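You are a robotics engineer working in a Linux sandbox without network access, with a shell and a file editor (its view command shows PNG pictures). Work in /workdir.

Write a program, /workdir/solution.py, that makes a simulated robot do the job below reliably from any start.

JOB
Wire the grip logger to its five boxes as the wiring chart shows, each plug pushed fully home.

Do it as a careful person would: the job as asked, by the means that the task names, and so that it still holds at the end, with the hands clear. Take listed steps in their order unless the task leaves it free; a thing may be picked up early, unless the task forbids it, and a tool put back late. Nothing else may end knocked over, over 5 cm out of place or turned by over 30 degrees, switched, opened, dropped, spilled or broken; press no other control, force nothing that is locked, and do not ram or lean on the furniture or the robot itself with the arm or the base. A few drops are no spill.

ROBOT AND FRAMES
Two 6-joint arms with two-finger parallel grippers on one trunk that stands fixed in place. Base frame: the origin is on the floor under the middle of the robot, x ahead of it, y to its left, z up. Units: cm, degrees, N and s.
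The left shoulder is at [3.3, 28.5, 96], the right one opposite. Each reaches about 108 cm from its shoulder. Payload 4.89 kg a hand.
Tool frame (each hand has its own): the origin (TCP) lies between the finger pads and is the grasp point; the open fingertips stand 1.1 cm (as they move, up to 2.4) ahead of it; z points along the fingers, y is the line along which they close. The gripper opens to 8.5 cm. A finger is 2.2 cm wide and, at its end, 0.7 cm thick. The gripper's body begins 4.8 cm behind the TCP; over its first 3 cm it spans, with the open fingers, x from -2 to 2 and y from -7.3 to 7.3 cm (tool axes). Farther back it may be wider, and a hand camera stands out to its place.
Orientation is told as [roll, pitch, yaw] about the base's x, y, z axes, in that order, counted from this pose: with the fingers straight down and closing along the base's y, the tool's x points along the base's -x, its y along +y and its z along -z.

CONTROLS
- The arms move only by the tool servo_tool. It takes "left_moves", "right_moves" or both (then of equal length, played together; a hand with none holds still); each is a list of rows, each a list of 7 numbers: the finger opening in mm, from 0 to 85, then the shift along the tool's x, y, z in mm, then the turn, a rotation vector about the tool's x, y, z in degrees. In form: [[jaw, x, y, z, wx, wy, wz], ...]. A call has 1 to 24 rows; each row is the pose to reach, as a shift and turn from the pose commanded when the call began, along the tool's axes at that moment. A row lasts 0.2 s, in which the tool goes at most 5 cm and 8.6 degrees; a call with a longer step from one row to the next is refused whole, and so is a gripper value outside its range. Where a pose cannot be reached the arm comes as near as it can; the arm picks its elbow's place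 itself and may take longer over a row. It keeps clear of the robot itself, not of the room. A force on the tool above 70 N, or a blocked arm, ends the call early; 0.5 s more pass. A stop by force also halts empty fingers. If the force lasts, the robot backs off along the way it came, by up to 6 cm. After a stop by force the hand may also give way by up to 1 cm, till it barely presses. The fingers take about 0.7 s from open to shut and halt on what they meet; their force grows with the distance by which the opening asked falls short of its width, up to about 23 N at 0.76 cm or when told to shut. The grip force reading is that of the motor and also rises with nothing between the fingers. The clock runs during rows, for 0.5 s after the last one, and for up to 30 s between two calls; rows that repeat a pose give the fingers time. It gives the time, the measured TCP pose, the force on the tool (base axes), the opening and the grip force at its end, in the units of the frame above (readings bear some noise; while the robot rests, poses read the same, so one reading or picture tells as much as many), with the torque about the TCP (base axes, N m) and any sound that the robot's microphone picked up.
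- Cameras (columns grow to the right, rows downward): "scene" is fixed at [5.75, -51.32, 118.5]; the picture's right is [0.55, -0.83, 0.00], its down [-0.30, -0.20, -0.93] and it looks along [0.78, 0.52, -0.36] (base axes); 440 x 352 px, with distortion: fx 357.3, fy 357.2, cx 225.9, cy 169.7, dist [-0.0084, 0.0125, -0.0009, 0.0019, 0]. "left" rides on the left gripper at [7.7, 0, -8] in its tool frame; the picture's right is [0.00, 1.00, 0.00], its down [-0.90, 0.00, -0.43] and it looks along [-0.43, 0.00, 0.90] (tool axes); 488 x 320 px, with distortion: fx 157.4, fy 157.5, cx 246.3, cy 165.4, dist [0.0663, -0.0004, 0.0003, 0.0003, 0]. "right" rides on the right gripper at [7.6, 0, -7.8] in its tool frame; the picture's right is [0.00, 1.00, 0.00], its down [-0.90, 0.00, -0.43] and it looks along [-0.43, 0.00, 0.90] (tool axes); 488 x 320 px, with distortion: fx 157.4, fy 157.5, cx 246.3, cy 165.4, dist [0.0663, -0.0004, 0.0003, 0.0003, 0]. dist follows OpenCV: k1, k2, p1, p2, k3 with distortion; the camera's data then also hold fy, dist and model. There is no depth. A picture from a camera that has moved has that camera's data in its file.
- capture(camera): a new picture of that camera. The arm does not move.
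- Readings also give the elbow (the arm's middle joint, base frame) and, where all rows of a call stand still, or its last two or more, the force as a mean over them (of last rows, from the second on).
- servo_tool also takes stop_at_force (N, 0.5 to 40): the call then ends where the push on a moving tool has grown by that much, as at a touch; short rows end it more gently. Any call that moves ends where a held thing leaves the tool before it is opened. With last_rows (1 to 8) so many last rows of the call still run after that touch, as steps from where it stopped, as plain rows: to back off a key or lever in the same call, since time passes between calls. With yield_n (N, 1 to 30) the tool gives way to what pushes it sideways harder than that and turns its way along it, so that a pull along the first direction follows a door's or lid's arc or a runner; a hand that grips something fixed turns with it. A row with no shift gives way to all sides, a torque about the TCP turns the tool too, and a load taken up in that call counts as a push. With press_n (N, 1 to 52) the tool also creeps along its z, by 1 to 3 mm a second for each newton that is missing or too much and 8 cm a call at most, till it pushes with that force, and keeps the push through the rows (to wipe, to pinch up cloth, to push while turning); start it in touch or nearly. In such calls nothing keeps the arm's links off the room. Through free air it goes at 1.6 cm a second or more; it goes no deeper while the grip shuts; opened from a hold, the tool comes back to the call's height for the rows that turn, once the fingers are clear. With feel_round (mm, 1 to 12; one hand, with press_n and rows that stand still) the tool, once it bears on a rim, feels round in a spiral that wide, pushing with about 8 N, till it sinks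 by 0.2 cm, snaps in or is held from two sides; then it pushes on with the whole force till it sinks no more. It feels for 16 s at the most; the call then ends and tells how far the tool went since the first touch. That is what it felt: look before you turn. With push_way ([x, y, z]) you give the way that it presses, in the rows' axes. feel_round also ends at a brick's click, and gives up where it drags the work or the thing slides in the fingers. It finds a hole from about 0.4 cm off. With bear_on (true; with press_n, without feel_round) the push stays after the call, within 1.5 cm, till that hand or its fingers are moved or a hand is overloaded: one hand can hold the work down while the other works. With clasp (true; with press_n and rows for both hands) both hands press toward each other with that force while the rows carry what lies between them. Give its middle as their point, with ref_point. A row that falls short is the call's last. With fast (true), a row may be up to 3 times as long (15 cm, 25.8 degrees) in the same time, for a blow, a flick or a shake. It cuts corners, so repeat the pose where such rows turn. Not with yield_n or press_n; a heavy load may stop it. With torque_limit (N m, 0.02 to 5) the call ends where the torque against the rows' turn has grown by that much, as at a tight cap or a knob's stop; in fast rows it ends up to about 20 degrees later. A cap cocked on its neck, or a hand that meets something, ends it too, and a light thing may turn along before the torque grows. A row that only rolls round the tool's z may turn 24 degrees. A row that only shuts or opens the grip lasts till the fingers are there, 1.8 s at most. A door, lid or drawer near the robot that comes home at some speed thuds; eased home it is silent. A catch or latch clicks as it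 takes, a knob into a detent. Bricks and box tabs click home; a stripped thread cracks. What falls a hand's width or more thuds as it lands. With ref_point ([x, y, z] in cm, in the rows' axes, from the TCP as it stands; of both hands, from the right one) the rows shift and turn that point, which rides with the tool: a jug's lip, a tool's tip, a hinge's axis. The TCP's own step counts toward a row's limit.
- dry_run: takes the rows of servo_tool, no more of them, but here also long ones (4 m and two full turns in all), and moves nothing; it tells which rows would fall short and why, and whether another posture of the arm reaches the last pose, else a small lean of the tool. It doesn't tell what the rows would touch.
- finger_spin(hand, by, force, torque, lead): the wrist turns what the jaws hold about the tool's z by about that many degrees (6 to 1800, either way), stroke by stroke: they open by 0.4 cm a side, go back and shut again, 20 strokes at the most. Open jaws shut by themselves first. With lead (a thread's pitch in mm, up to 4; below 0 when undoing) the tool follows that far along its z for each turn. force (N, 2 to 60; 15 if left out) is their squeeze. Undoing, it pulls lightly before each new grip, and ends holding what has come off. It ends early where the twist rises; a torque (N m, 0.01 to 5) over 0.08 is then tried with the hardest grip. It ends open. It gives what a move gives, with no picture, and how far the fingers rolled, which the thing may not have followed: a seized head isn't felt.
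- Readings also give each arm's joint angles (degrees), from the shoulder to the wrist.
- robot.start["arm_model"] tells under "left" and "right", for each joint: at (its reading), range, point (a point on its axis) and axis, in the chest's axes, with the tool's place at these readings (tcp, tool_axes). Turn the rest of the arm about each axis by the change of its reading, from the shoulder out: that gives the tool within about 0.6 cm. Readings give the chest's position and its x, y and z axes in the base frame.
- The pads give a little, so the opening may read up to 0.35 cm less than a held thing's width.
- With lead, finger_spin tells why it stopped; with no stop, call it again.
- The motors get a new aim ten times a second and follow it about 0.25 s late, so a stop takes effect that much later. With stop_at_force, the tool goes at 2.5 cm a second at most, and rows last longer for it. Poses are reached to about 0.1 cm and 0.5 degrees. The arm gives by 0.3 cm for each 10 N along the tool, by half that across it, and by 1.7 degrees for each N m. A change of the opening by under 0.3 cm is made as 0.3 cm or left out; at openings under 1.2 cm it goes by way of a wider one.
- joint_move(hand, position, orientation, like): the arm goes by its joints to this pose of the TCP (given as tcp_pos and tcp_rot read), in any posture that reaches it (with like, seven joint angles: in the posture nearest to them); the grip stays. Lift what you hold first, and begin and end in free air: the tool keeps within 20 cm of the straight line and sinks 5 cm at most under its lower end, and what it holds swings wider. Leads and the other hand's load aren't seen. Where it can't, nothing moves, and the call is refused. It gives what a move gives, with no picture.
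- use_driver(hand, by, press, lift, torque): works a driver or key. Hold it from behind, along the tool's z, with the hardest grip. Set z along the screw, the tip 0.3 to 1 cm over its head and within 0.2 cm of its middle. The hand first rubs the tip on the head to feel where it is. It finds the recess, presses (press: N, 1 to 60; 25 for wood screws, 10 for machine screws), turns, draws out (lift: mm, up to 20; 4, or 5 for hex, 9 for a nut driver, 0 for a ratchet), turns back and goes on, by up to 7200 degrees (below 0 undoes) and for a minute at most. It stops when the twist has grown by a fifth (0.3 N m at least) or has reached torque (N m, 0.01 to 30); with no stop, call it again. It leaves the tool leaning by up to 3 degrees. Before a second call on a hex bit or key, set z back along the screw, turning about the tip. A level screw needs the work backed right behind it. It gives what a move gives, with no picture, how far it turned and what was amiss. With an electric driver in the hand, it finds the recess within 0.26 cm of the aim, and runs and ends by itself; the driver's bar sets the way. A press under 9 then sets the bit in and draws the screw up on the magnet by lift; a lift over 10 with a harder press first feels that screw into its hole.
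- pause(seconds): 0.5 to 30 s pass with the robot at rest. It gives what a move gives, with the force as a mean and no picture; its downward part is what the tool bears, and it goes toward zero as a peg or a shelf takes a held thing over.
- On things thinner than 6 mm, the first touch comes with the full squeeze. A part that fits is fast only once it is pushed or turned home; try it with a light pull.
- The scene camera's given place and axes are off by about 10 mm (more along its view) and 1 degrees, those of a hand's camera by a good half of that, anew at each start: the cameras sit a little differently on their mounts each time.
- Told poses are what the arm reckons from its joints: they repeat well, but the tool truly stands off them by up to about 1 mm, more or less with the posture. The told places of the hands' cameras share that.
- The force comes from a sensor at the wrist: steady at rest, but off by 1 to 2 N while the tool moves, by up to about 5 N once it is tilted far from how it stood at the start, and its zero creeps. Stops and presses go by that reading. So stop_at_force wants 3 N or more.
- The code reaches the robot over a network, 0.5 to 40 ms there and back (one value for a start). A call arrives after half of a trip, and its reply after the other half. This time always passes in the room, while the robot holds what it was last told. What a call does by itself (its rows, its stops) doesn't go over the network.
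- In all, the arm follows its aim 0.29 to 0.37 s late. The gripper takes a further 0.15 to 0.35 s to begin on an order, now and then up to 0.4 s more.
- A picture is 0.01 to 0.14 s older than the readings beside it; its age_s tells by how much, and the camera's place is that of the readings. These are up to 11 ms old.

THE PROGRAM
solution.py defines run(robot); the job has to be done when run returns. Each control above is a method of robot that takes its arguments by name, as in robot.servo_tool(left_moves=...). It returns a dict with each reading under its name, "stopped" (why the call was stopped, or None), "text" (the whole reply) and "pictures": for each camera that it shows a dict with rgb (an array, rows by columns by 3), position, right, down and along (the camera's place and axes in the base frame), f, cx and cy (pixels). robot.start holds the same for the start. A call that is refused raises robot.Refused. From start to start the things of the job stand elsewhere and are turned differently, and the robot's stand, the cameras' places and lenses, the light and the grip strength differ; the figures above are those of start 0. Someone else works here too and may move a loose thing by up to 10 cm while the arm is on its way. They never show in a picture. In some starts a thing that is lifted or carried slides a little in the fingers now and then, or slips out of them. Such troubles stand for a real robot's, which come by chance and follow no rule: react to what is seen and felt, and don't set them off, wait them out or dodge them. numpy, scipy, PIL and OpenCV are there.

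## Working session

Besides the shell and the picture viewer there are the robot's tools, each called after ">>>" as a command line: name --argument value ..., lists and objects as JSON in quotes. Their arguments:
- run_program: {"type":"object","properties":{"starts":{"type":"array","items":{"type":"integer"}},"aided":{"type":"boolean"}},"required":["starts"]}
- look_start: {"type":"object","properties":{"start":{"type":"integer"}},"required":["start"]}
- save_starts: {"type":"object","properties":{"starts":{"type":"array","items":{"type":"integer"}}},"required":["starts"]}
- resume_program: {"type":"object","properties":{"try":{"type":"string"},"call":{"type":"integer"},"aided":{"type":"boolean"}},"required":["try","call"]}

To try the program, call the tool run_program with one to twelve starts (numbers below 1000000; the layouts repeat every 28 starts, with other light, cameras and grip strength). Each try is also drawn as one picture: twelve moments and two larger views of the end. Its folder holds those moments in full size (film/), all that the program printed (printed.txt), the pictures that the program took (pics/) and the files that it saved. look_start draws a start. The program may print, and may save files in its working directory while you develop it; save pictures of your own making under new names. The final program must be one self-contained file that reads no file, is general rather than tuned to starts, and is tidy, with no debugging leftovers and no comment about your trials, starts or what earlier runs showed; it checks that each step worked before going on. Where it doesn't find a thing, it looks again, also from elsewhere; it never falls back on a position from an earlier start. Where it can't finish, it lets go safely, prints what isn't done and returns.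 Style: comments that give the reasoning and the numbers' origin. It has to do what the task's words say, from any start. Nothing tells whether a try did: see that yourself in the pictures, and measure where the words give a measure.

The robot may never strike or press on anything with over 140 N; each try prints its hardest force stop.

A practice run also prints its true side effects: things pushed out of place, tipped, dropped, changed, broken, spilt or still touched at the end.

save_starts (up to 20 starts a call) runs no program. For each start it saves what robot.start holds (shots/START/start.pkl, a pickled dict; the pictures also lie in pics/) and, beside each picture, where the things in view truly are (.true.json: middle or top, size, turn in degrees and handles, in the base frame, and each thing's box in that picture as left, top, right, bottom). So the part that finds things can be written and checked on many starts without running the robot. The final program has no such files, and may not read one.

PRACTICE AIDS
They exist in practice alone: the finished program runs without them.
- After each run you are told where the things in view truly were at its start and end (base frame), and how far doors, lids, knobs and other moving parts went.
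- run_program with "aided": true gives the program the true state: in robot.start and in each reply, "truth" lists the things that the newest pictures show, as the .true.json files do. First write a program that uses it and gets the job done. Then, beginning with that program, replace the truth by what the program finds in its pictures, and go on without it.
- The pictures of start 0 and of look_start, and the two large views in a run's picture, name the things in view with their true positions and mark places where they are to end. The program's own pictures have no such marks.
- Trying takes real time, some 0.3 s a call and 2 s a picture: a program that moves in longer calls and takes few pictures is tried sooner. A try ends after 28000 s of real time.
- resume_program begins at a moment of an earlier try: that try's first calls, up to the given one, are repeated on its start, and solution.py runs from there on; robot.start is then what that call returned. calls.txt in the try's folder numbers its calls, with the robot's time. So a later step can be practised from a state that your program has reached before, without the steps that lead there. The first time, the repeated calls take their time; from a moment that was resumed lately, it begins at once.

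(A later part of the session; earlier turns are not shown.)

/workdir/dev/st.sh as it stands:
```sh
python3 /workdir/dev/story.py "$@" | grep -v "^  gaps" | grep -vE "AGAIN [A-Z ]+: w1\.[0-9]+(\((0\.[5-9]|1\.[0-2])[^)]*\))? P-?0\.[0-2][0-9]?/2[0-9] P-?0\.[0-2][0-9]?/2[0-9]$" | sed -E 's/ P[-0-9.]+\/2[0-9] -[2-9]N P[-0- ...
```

>>> run_program --starts '[56,51,32,52,49,44,29,30,31,47]' --aided true

```text
start 56: the program ran to its end; ended at 917 s after 543 calls; force stops 0; side effects: none; picture: runs/017_start56/film.png
truly, at the start (base frame, cm): black lead middle [76.2, 17.5, 74.2]; black plug middle [67.5, 12.8, 74.6], turned 83.0 degrees; black plug middle [68.9, 24.2, 74.6], turned 83.0 degrees; red lead middle [86.4, 30.6, 77.6]; red plug middle [77.2, 25.2, 74.7], turned 84.0 degrees; red plug middle [78.3, 36.5, 74.7], turned 84.0 degrees; yellow lead middle [79.4, -1.2, 74.3]; yellow plug middle [71.3, -8.5, 74.7], turned 101.0 degrees; yellow plug middle [69.2, 2.7, 74.7], turned 101.0 degrees; white lead middle [82.8, -38.5, 74.2]; white plug middle [81.0, -46.6, 74.5], turned 97.0 degrees; white plug middle [79.1, -33.9, 74.5], turned 84.0 degrees; green lead middle [79.3, -15.4, 74.2]; green plug middle [76.0, -24.5, 74.6], turned 124.0 degrees; green plug middle [69.6, -15.1, 74.6], turned 124.0 degrees
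truly, at the end (base frame, cm): black lead middle [76.5, 18.5, 75.3]; black plug middle [85.1, 6.8, 77.6], turned -91.0 degrees; black plug middle [85.1, 29.5, 77.6], turned -90.0 degrees; red lead middle [81.2, 7.6, 77.5]; red plug middle [85.9, 2.4, 77.6], turned -90.0 degrees; red plug middle [85.9, 17.5, 77.6], turned -90.0 degrees; yellow lead middle [76.0, -11.4, 75.4]; yellow plug middle [85.9, -20.5, 77.6], turned -90.0 degrees; yellow plug middle [85.9, -2.0, 77.6], turned -90.0 degrees; white lead middle [75.9, -18.5, 75.7]; white plug middle [85.0, -30.5, 77.6], turned -90.0 degrees; white plug middle [85.0, -6.4, 77.6], turned -90.0 degrees; green lead middle [79.3, -24.6, 76.1]; green plug middle [85.2, -40.6, 77.6], turned -90.0 degrees; green plug middle [85.3, -10.8, 77.6], turned -90.0 degrees
All ten plugs are home.

start 51: the program ran to its end; ended at 1138 s after 655 calls; force stops 0; side effects: none; picture: runs/017_start51/film.png
truly, at the start (base frame, cm): black lead middle [76.6, 2.5, 74.6]; black plug middle [70.1, -7.0, 74.6], turned 88.0 degrees; black plug middle [70.2, 4.3, 75.1], turned 87.0 degrees; red lead middle [81.2, 23.4, 74.3]; red plug middle [71.3, 18.2, 74.7], turned 87.0 degrees; red plug middle [71.9, 29.6, 74.7], turned 87.0 degrees; yellow lead middle [82.3, -8.8, 74.3]; yellow plug middle [73.6, -12.0, 74.7], turned 58.0 degrees; yellow plug middle [79.6, -2.3, 74.7], turned 58.0 degrees; white lead middle [76.3, -41.7, 74.2]; white plug middle [70.1, -49.3, 74.5], turned 105.0 degrees; white plug middle [67.1, -38.3, 74.5], turned 105.0 degrees; green lead middle [75.3, -28.0, 74.2]; green plug middle [67.1, -33.1, 74.6], turned 86.0 degrees; green plug middle [67.8, -21.8, 74.6], turned 86.0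 degrees
truly, at the end (base frame, cm): black lead middle [77.6, 15.6, 75.6]; black plug middle [85.1, 1.8, 77.6], turned -70.0 degrees; red lead middle [75.2, 4.9, 75.7]; red plug middle [85.9, -2.6, 77.6], turned -90.0 degrees; red plug middle [85.9, 12.5, 77.6], turned -90.0 degrees; yellow lead middle [77.6, -15.3, 75.8]; yellow plug middle [85.9, -25.5, 77.6], turned -90.0 degrees; yellow plug middle [85.9, -7.0, 77.6], turned -90.0 degrees; white lead middle [76.3, -23.3, 75.6]; white plug middle [85.1, -35.5, 77.6], turned -90.0 degrees; white plug middle [85.1, -11.4, 77.6], turned -90.0 degrees; green lead middle [77.1, -30.7, 75.3]; green plug middle [85.3, -45.5, 77.6], turned -90.0 degrees; green plug middle [85.3, -15.8, 77.6], turned -90.0 degrees
All ten plugs are home.

start 32: the program ran to its end; ended at 1012 s after 592 calls; force stops 0; side effects: none; picture: runs/017_start32/film.png
truly, at the start (base frame, cm): black lead middle [76.5, -0.3, 74.2]; black plug middle [67.7, -4.9, 74.6], turned 83.0 degrees; black plug middle [69.2, 6.4, 74.6], turned 83.0 degrees; red lead middle [81.0, 24.1, 74.3]; red plug middle [70.6, 22.1, 74.7], turned 54.0 degrees; red plug middle [77.4, 31.3, 74.7], turned 54.0 degrees; yellow lead middle [82.6, -9.8, 74.3]; yellow plug middle [75.2, -13.0, 74.7], turned 88.0 degrees; yellow plug middle [77.8, -0.5, 74.7], turned 81.0 degrees; white lead middle [78.6, -51.6, 74.2]; white plug middle [68.9, -53.6, 74.5], turned 66.0 degrees; white plug middle [73.5, -43.1, 74.5], turned 66.0 degrees; green lead middle [79.3, -23.4, 74.2]; green plug middle [71.7, -29.4, 74.6], turned 92.0 degrees; green plug middle [71.2, -18.0, 74.6], turned 92.0 degrees
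truly, at the end (base frame, cm): black lead middle [76.5, 13.3, 75.3]; black plug middle [85.1, 1.8, 77.6], turned -91.0 degrees; black plug middle [85.1, 24.5, 77.6], turned -90.0 degrees; red lead middle [76.8, 6.2, 75.9]; red plug middle [85.9, -2.6, 77.6], turned -90.0 degrees; red plug middle [85.9, 12.5, 77.6], turned -90.0 degrees; yellow lead middle [76.4, -16.8, 75.9]; yellow plug middle [85.9, -25.5, 77.6], turned -90.0 degrees; yellow plug middle [85.9, -7.0, 77.6], turned -90.0 degrees; white lead middle [75.6, -23.6, 75.8]; white plug middle [85.1, -35.5, 77.6], turned -90.0 degrees; white plug middle [85.1, -11.4, 77.6], turned -90.0 degrees; green lead middle [77.0, -30.6, 75.2]; green plug middle [85.3, -45.5, 77.6], turned -90.0 degrees; green plug middle [85.3, -15.8, 77.6], turned -90.0 degrees
All ten plugs are home.

start 52: the program ran to its end; ended at 1473 s after 871 calls; force stops 0; side effects: none; picture: runs/017_start52/film.png
truly, at the start (base frame, cm): black lead middle [76.8, 12.1, 74.4]; black plug middle [67.9, 4.3, 74.6], turned 62.0 degrees; black plug middle [72.4, 17.9, 74.9], turned 41.0 degrees; red lead middle [89.1, 44.8, 74.3]; red plug middle [79.5, 39.1, 74.7], turned 90.0 degrees; red plug middle [79.4, 50.5, 74.7], turned 90.0 degrees; yellow lead middle [85.6, -4.1, 78.4]; yellow plug middle [78.5, -4.1, 74.7], turned 76.0 degrees; yellow plug middle [81.2, 7.0, 74.7], turned 76.0 degrees; white lead middle [81.7, -40.4, 74.2]; white plug middle [73.8, -46.2, 74.5], turned 91.0 degrees; white plug middle [73.6, -34.8, 74.5], turned 91.0 degrees; green lead middle [77.3, -15.2, 74.2]; green plug middle [68.5, -19.3, 74.6], turned 79.0 degrees; green plug middle [70.6, -8.1, 74.6], turned 79.0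 degrees
truly, at the end (base frame, cm): black lead middle [79.0, 24.4, 75.8]; black plug middle [85.1, 11.8, 77.6], turned -90.0 degrees; black plug middle [85.1, 34.5, 77.6], turned -90.0 degrees; red lead middle [80.1, 18.9, 75.4]; red plug middle [85.9, 7.4, 77.6], turned -90.0 degrees; red plug middle [85.9, 22.5, 77.6], turned -90.0 degrees; yellow lead middle [81.7, -6.3, 76.4]; yellow plug middle [85.9, -15.5, 77.6], turned -90.0 degrees; yellow plug middle [85.9, 3.0, 77.6], turned 84.0 degrees; white lead middle [76.2, -13.4, 76.0]; white plug middle [85.0, -25.5, 77.6], turned -90.0 degrees; white plug middle [85.1, -1.4, 77.6], turned -90.0 degrees; green lead middle [77.3, -20.7, 75.4]; green plug middle [85.2, -35.5, 77.6], turned -90.0 degrees; green plug middle [85.3, -5.8, 77.6], turned -90.0 degrees
All ten plugs are home.

start 49: the program ran to its end; ended at 922 s after 553 calls; force stops 0; side effects: none; picture: runs/017_start49/film.png
truly, at the start (base frame, cm): black lead middle [73.4, 5.8, 74.3]; black plug middle [65.5, -0.3, 74.6], turned 91.0 degrees; black plug middle [65.3, 11.1, 74.6], turned 91.0 degrees; red lead middle [78.3, 31.7, 74.3]; red plug middle [69.4, 25.1, 74.7], turned 96.0 degrees; red plug middle [68.2, 36.4, 74.7], turned 96.0 degrees; yellow lead middle [76.8, -3.7, 74.3]; yellow plug middle [66.8, -8.0, 74.7], turned 82.0 degrees; yellow plug middle [68.4, 3.3, 74.7], turned 82.0 degrees; white lead middle [81.6, -37.1, 74.2]; white plug middle [77.4, -42.1, 74.5], turned 107.0 degrees; white plug middle [74.1, -31.2, 74.5], turned 107.0 degrees; green lead middle [82.2, -20.3, 75.0]; green plug middle [82.7, -25.6, 74.6], turned 121.0 degrees; green plug middle [76.9, -15.8, 74.6], turned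 121.0 degrees
truly, at the end (base frame, cm): black lead middle [79.9, 11.8, 76.1]; black plug middle [85.1, 6.8, 77.6], turned -90.0 degrees; red lead middle [75.3, 9.8, 75.4]; red plug middle [85.9, 2.4, 77.6], turned -90.0 degrees; red plug middle [85.9, 17.5, 77.6], turned -90.0 degrees; yellow lead middle [76.3, -10.4, 75.2]; yellow plug middle [85.9, -20.5, 77.6], turned -90.0 degrees; yellow plug middle [85.9, -2.0, 77.6], turned -90.0 degrees; white lead middle [76.9, -18.8, 75.8]; white plug middle [85.0, -6.4, 77.6], turned -90.0 degrees; green lead middle [82.2, -27.6, 77.2]; green plug middle [85.2, -40.5, 77.6], turned -90.0 degrees; green plug middle [85.2, -10.8, 77.6], turned -90.0 degrees
All ten plugs are home.

start 44: the program ran to its end; ended at 1015 s after 588 calls; force stops 0; side effects: none; picture: runs/017_start44/film.png
truly, at the start (base frame, cm): black lead middle [74.5, 23.0, 74.2]; black plug middle [66.8, 16.7, 74.6], turned 94.0 degrees; black plug middle [65.9, 28.0, 74.6], turned 94.0 degrees; red lead middle [83.7, 39.0, 74.5]; red plug middle [77.1, 36.2, 74.8], turned 105.0 degrees; red plug middle [75.6, 47.4, 74.7], turned 108.0 degrees; yellow lead middle [82.9, 5.1, 74.3]; yellow plug middle [78.4, -2.5, 74.7], turned 92.0 degrees; yellow plug middle [78.0, 8.9, 74.7], turned 92.0 degrees; white lead middle [75.6, -23.2, 74.3]; white plug middle [72.7, -32.6, 74.5], turned 128.0 degrees; white plug middle [65.8, -23.6, 74.5], turned 128.0 degrees; green lead middle [76.1, -14.3, 74.3]; green plug middle [66.9, -17.1, 74.7], turned 71.0 degrees; green plug middle [70.3, -6.0, 74.6], turned 72.0 degrees
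truly, at the end (base frame, cm): black lead middle [78.2, 26.9, 76.4]; black plug middle [85.1, 16.8, 77.6], turned -90.0 degrees; black plug middle [85.1, 39.5, 77.6], turned -90.0 degrees; red lead middle [76.9, 21.0, 75.5]; red plug middle [85.9, 12.4, 77.6], turned -90.0 degrees; red plug middle [85.9, 27.5, 77.6], turned -90.0 degrees; yellow lead middle [76.3, -0.5, 75.7]; yellow plug middle [85.9, -10.5, 77.6], turned -90.0 degrees; yellow plug middle [85.9, 8.0, 77.6], turned -90.0 degrees; white lead middle [76.1, -9.0, 75.5]; white plug middle [85.0, -20.5, 77.6], turned -90.0 degrees; white plug middle [85.1, 3.6, 77.6], turned -90.0 degrees; green lead middle [77.8, -15.1, 75.8]; green plug middle [85.2, -30.6, 77.6], turned -90.0 degrees; green plug middle [85.3, -0.8, 77.6], turned -90.0 degrees
All ten plugs are home.

start 29: the program ran to its end; ended at 972 s after 565 calls; force stops 0; side effects: none; picture: runs/017_start29/film.png
truly, at the start (base frame, cm): black lead middle [82.7, 7.4, 74.4]; black plug middle [80.6, -0.2, 74.6], turned 94.0 degrees; black plug middle [79.9, 11.1, 74.6], turned 94.0 degrees; red lead middle [78.3, 25.3, 74.3]; red plug middle [69.1, 19.0, 74.7], turned 94.0 degrees; red plug middle [68.3, 30.3, 74.7], turned 94.0 degrees; yellow lead middle [77.7, -8.7, 74.3]; yellow plug middle [68.4, -14.5, 74.7], turned 91.0 degrees; yellow plug middle [68.3, -3.1, 74.7], turned 91.0 degrees; white lead middle [81.9, -47.5, 74.4]; white plug middle [74.8, -56.5, 74.5], turned 86.0 degrees; white plug middle [75.0, -45.1, 74.6], turned 86.0 degrees; green lead middle [76.9, -32.7, 74.3]; green plug middle [67.0, -38.4, 74.6], turned 54.0 degrees; green plug middle [73.7, -29.5, 74.7], turned 57.0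 degrees
truly, at the end (base frame, cm): black lead middle [77.0, 14.1, 75.8]; black plug middle [85.1, 1.8, 77.6], turned -91.0 degrees; black plug middle [85.1, 24.5, 77.6], turned -90.0 degrees; red lead middle [75.3, 4.9, 75.5]; red plug middle [85.9, -2.6, 77.6], turned -91.0 degrees; red plug middle [85.9, 12.5, 77.6], turned -90.0 degrees; yellow lead middle [76.1, -16.5, 75.3]; yellow plug middle [85.9, -25.5, 77.6], turned -90.0 degrees; yellow plug middle [85.9, -7.0, 77.6], turned -90.0 degrees; white lead middle [76.0, -23.2, 75.5]; white plug middle [85.1, -35.5, 77.6], turned -90.0 degrees; white plug middle [85.1, -11.4, 77.6], turned -90.0 degrees; green lead middle [79.4, -29.3, 76.3]; green plug middle [85.3, -45.5, 77.6], turned -90.0 degrees; green plug middle [85.3, -15.8, 77.6], turned -90.0 degrees
All ten plugs are home.

start 30: the program ran to its end; ended at 978 s after 575 calls; force stops 0; side effects: none; picture: runs/017_start30/film.png
truly, at the start (base frame, cm): black lead middle [82.2, 7.2, 74.2]; black plug middle [78.4, 3.1, 74.6], turned 94.0 degrees; black plug middle [77.6, 14.5, 74.6], turned 94.0 degrees; red lead middle [81.4, 36.0, 74.3]; red plug middle [75.5, 26.5, 74.7], turned 118.0 degrees; red plug middle [70.3, 36.6, 74.7], turned 118.0 degrees; yellow lead middle [80.1, -9.7, 74.3]; yellow plug middle [70.1, -14.4, 74.7], turned 84.0 degrees; yellow plug middle [71.4, -3.1, 74.7], turned 84.0 degrees; white lead middle [82.1, -43.5, 74.2]; white plug middle [78.9, -49.8, 74.5], turned 107.0 degrees; white plug middle [75.7, -38.9, 74.5], turned 107.0 degrees; green lead middle [80.9, -25.5, 74.2]; green plug middle [74.1, -30.4, 74.6], turned 66.0 degrees; green plug middle [78.7, -20.0, 74.6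], turned 66.0 degrees
truly, at the end (base frame, cm): black lead middle [76.4, 13.3, 75.6]; black plug middle [85.1, 1.8, 77.6], turned -91.0 degrees; black plug middle [85.1, 24.5, 77.6], turned -90.0 degrees; red lead middle [75.3, 4.9, 75.4]; red plug middle [85.9, -2.6, 77.6], turned -91.0 degrees; red plug middle [85.9, 12.5, 77.6], turned -90.0 degrees; yellow lead middle [76.4, -16.5, 75.3]; yellow plug middle [85.9, -25.5, 77.6], turned -90.0 degrees; yellow plug middle [85.9, -7.0, 77.6], turned -90.0 degrees; white lead middle [76.2, -23.2, 75.4]; white plug middle [85.1, -35.5, 77.6], turned -90.0 degrees; white plug middle [85.1, -11.4, 77.6], turned -90.0 degrees; green lead middle [79.2, -30.7, 76.6]; green plug middle [85.3, -45.5, 77.6], turned -90.0 degrees; green plug middle [85.3, -15.8, 77.6], turned -90.0 degrees
All ten plugs are home.

start 31: the program ran to its end; ended at 1309 s after 733 calls; force stops 1, the hardest at 336 N; side effects: none; picture: runs/017_start31/film.png
truly, at the start (base frame, cm): black lead middle [79.2, 12.7, 74.7]; black plug middle [71.4, 4.6, 74.6], turned 84.0 degrees; black plug middle [72.4, 15.9, 74.7], turned 86.0 degrees; red lead middle [82.6, 35.4, 74.3]; red plug middle [74.0, 32.7, 74.7], turned 88.0 degrees; red plug middle [74.4, 44.1, 74.7], turned 88.0 degrees; yellow lead middle [84.5, 2.3, 76.2]; yellow plug middle [81.6, -4.5, 74.7], turned 103.0 degrees; yellow plug middle [79.0, 6.6, 74.8], turned 103.0 degrees; white lead middle [75.4, -28.8, 74.2]; white plug middle [69.9, -36.9, 74.5], turned 111.0 degrees; white plug middle [65.9, -26.3, 74.5], turned 111.0 degrees; green lead middle [79.9, -15.8, 74.3]; green plug middle [71.2, -19.9, 74.6], turned 61.0 degrees;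 green plug middle [76.7, -10.0, 74.6], turned 61.0 degrees
truly, at the end (base frame, cm): black lead middle [81.1, 17.6, 76.2]; black plug middle [85.1, 11.7, 77.6], turned -115.0 degrees; red lead middle [75.9, 14.4, 76.6]; red plug middle [85.6, 7.3, 77.6], turned -90.0 degrees; red plug middle [85.9, 22.5, 77.6], turned -90.0 degrees; yellow lead middle [81.2, -0.8, 77.3]; yellow plug middle [85.9, -15.5, 77.6], turned -90.0 degrees; yellow plug middle [85.9, 3.0, 77.6], turned 96.0 degrees; white lead middle [77.3, -13.6, 75.5]; white plug middle [85.1, -1.4, 77.6], turned -90.0 degrees; green lead middle [78.4, -20.5, 75.9]; green plug middle [85.3, -5.8, 77.6], turned -90.0 degrees
All ten plugs are home.

start 47: the program ran to its end; ended at 1038 s after 620 calls; force stops 0; side effects: none; picture: runs/017_start47/film.png
truly, at the start (base frame, cm): black lead middle [78.2, 16.6, 74.2]; black plug middle [73.4, 7.9, 74.6], turned 116.0 degrees; black plug middle [68.4, 18.1, 74.6], turned 116.0 degrees; red lead middle [82.8, 28.9, 75.6]; red plug middle [81.7, 23.1, 74.7], turned 79.0 degrees; red plug middle [78.9, 34.4, 74.9], turned 104.0 degrees; yellow lead middle [80.0, -8.1, 74.3]; yellow plug middle [69.0, -9.1, 74.7], turned 64.0 degrees; yellow plug middle [74.1, 1.1, 74.7], turned 64.0 degrees; white lead middle [74.7, -36.3, 74.2]; white plug middle [67.1, -42.5, 74.5], turned 94.0 degrees; white plug middle [66.3, -31.1, 74.5], turned 94.0 degrees; green lead middle [82.7, -21.2, 74.5]; green plug middle [82.6, -28.1, 74.6], turned 106.0 degrees; green plug middle [79.5, -17.1, 74.6], turned 106.0 degrees
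truly, at the end (base frame, cm): black lead middle [79.1, 17.4, 75.7]; black plug middle [85.1, 6.8, 77.6], turned -90.0 degrees; black plug middle [85.1, 29.5, 77.6], turned -90.0 degrees; red lead middle [78.6, 11.5, 76.3]; red plug middle [85.9, 2.4, 77.6], turned -90.0 degrees; red plug middle [85.9, 17.5, 77.6], turned -90.0 degrees; yellow lead middle [76.7, -11.6, 75.3]; yellow plug middle [85.9, -20.5, 77.6], turned -90.0 degrees; yellow plug middle [85.9, -2.0, 77.6], turned -90.0 degrees; white lead middle [75.6, -18.6, 75.6]; white plug middle [85.0, -30.5, 77.6], turned -90.0 degrees; white plug middle [85.0, -6.4, 77.6], turned -90.0 degrees; green lead middle [79.6, -29.3, 76.6]; green plug middle [85.2, -40.5, 77.6], turned -90.0 degrees; green plug middle [85.2, -10.8, 77.6], turned -90.0 degrees
All ten plugs are home.
```

```bash
cd /workdir; cat > dev/so.sh <<'EOF'
# only the unusual lines
bash /workdir/dev/st.sh "$@" | grep -vE "^[0-9]+ c[0-9]+ [a-z]\([-0-9,]+\) [-0-9]+ [A-Z ]+: (<[^>]*> )?v[0-9]+ [LR] [-0-9]+ (t-?[0-9]+ )?a-?[0-9.]+ B?D?O?(/[0-9]+)? ?(\{[^}]*\} )?w[01]\.[0-9]+\([^)]*\) (b\([^)]*\) ok|lay\([^)]*\))$"
EOF
bash dev/st.sh 017_start31; grep -n "STOP" runs/017_start31/dev.txt | grep -v "as much as was asked" | cut -c1-260
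```

```text
== 017_start31
48 c23 g(71,-20) 151 NETWORK: v16 R -28 a-0.6 B w1.52(-0.5 y-180 p0) lay(67,-20,40)
82 c41 g(67,-20) -169 NETWORK: v22 R -165 a-0.6 D/5 w1.52(0.9) b(0.9) ok
142 c74 g(72,-9) 108 NET: v28 R 109 a-0.6 D w1.52(0.7) b(0.8) P1.2/22 -0N FEEL v32 ok
204 c111 y(83,-4) -162 RIGHT F: v35 R 15 a2.9 B {4^ 4^ 4^ 29^ 83 5} w0.65(3.0 y-180 p0) lay(75,-12,40)
240 c129 y(78,-6) -167 RIGHT F: v41 R -156 a-0.4 D/7 w1.52(0.7) b(0.6) ok
302 c165 y(79,5) 137 CH B: v47 L 132 t0 a-0.4 D {6^ 1^ 2 33^ 42+3 3} Fstop w1.52 b P-0.7/0 1N FEEL v51 P-3.89/1 1N BLOCKED v52 lay(75,7,132)
388 c203 y(75,4) 131 CH B: <n3 m0.89 p0 l0.0 t0 dz0.1 y-26> v56 L 134 a1.5 {22^ 4^ 4^ 13^ 36+9 5} w1.52(0.6 y169 p0) lay(69,1,140)
424 c221 y(70,1) 144 CH B: v62 R 143 a-0.4 D w1.55(0.7) b(0.8) ok
486 c258 w(66,-26) -160 VIDEO: v68 R 21 a-0.6 B w1.68(-0.5 y-180 p0) lay(67,-14,-40)
521 c276 w(67,-14) 144 VIDEO: v74 R 143 a-0.6 D w1.68(0.8) b(0.8) ok
581 c308 w(69,-31) -121 CAMERA: v80 R -122 a-0.6 D w1.73(1.1) b(1.0) ok
637 c340 b(74,10) 162 SUPPLY: v86 L 158 a-0.6 D/5 w1.32(0.9) b(0.8 y0 p3) ok
700 c372 b(77,4) 151 POWER: <n3 m0.53 p-24 l0.0 t-30 dz-0.3 y13> v92 L -35 t30 a-1.6 B {53^+9 60^ 46^ 16^+23 65+23} w1.32(-0.2 y178 p-31) lay(73,8,40)
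737 c390 b(83,1) 149 POWER: NOGRASP
737 c390 b(83,1) 10.0 DRAW: thud v96 L -45 a-3.0 B {8^ 6^ 5^ 10^ 18} w0.28 lay(69,17,-45)
766 c404 b(71,4) -167 POWER: <n3 m0.70 p-8 l0.0 t-13 dz-0.1 y-1> v102 L -168 t-2 a-0.6 D {2^ 1 2 30^ 75} w1.27(0.6 y0 p-13) b(0.9 y0 p-9) P0.87/22 3N FEEL v106 P0.41/22 3N BLOCKED v107 lay(68,13,-168) Fstop SNAGGED v108 LOST
844 c440 b(80,10) -45 POWER: <n3 m0.70 p-2 l0.0 t-6 dz-0.4 y-6> v111 L -35 t4 a-0.6 D {1^ 1 2 5^ 13} w1.35(0.6 y47 p-5) b(0.7 y30 p-2) ok
890 c471 r(75,33) 178 CH A: v117 L -170 a-0.4 D/13 w1.52(0.9) b(0.9) P0.47/24 -3N P0.47/25 P0.46/24 P0.46/25 P0.46/26 P0.42/23 BLOCKED v121 lay(75,27,-140) Fstop
993 c525 r(75,27) -139 CH A: v125 L -140 a-0.4 D w1.52(0.7) b(0.7) ok
1055 c561 r(70,35) 123 LEFT F: v131 L 122 a-0.4 D w1.48(0.6) b(0.6) ok
1170 c635 r(87,7) 0 AGAIN CH A: w1.52(0.4) P-0.05/22 P-0.09/23
1188 c648 y(86,3) 0 AGAIN CH B: w1.52(2.3 y-174 p0) P-0.17/25 P-0.17/23
41:  178 c94     STOP stopped in row 2 (right hand): it sank and bears again, or is held from two sides; the commanded pose is now the measured one
78:  322 c175     STOP stopped in row 2 (left hand): the force on the tool passed its limit at 336 N (the readings are from after the stop); the commanded pose is now the measured one
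```

```bash
cd /workdir && ls && wc -l src/* solution.py && ls runs | tail -15 && cat dev/st.sh dev/so.sh
```

```text
dev
pics
runs
shots
solution.py
src
start0
view
   146 src/10_head.py
   186 src/20_view.py
   355 src/30_plugs.py
   184 src/40_arms.py
   212 src/50_grasps.py
   528 src/60_job.py
  1695 solution.py
  3306 total
014_start28
014_start4
015_start4
016_start4
017_start29
017_start30
017_start31
017_start32
017_start44
017_start47
017_start49
017_start51
017_start52
017_start56
mock
python3 /workdir/dev/story.py "$@" | grep -v "^  gaps" | grep -vE "AGAIN [A-Z ]+: w1\.[0-9]+(\((0\.[5-9]|1\.[0-2])[^)]*\))? P-?0\.[0-2][0-9]?/2[0-9] P-?0\.[0-2][0-9]?/2[0-9]$" | sed -E 's/ P[-0-9.]+\/2[0-9] -[2-9]N P[-0-9.]+\/2[0-9] P(-?0\.[0-2][0-9]?)\/2[0-9] OK/ ok/; s/STOP: it sank and bears aga //g; s/STOP: the force on the tool/Fstop/g; s/STOP: the held thing left t/left/g' | cut -c1-230
# only the unusual lines
bash /workdir/dev/st.sh "$@" | grep -vE "^[0-9]+ c[0-9]+ [a-z]\([-0-9,]+\) [-0-9]+ [A-Z ]+: (<[^>]*> )?v[0-9]+ [LR] [-0-9]+ (t-?[0-9]+ )?a-?[0-9.]+ B?D?O?(/[0-9]+)? ?(\{[^}]*\} )?w[01]\.[0-9]+\([^)]*\) (b\([^)]*\) ok|lay\([^)]*\))$"
```

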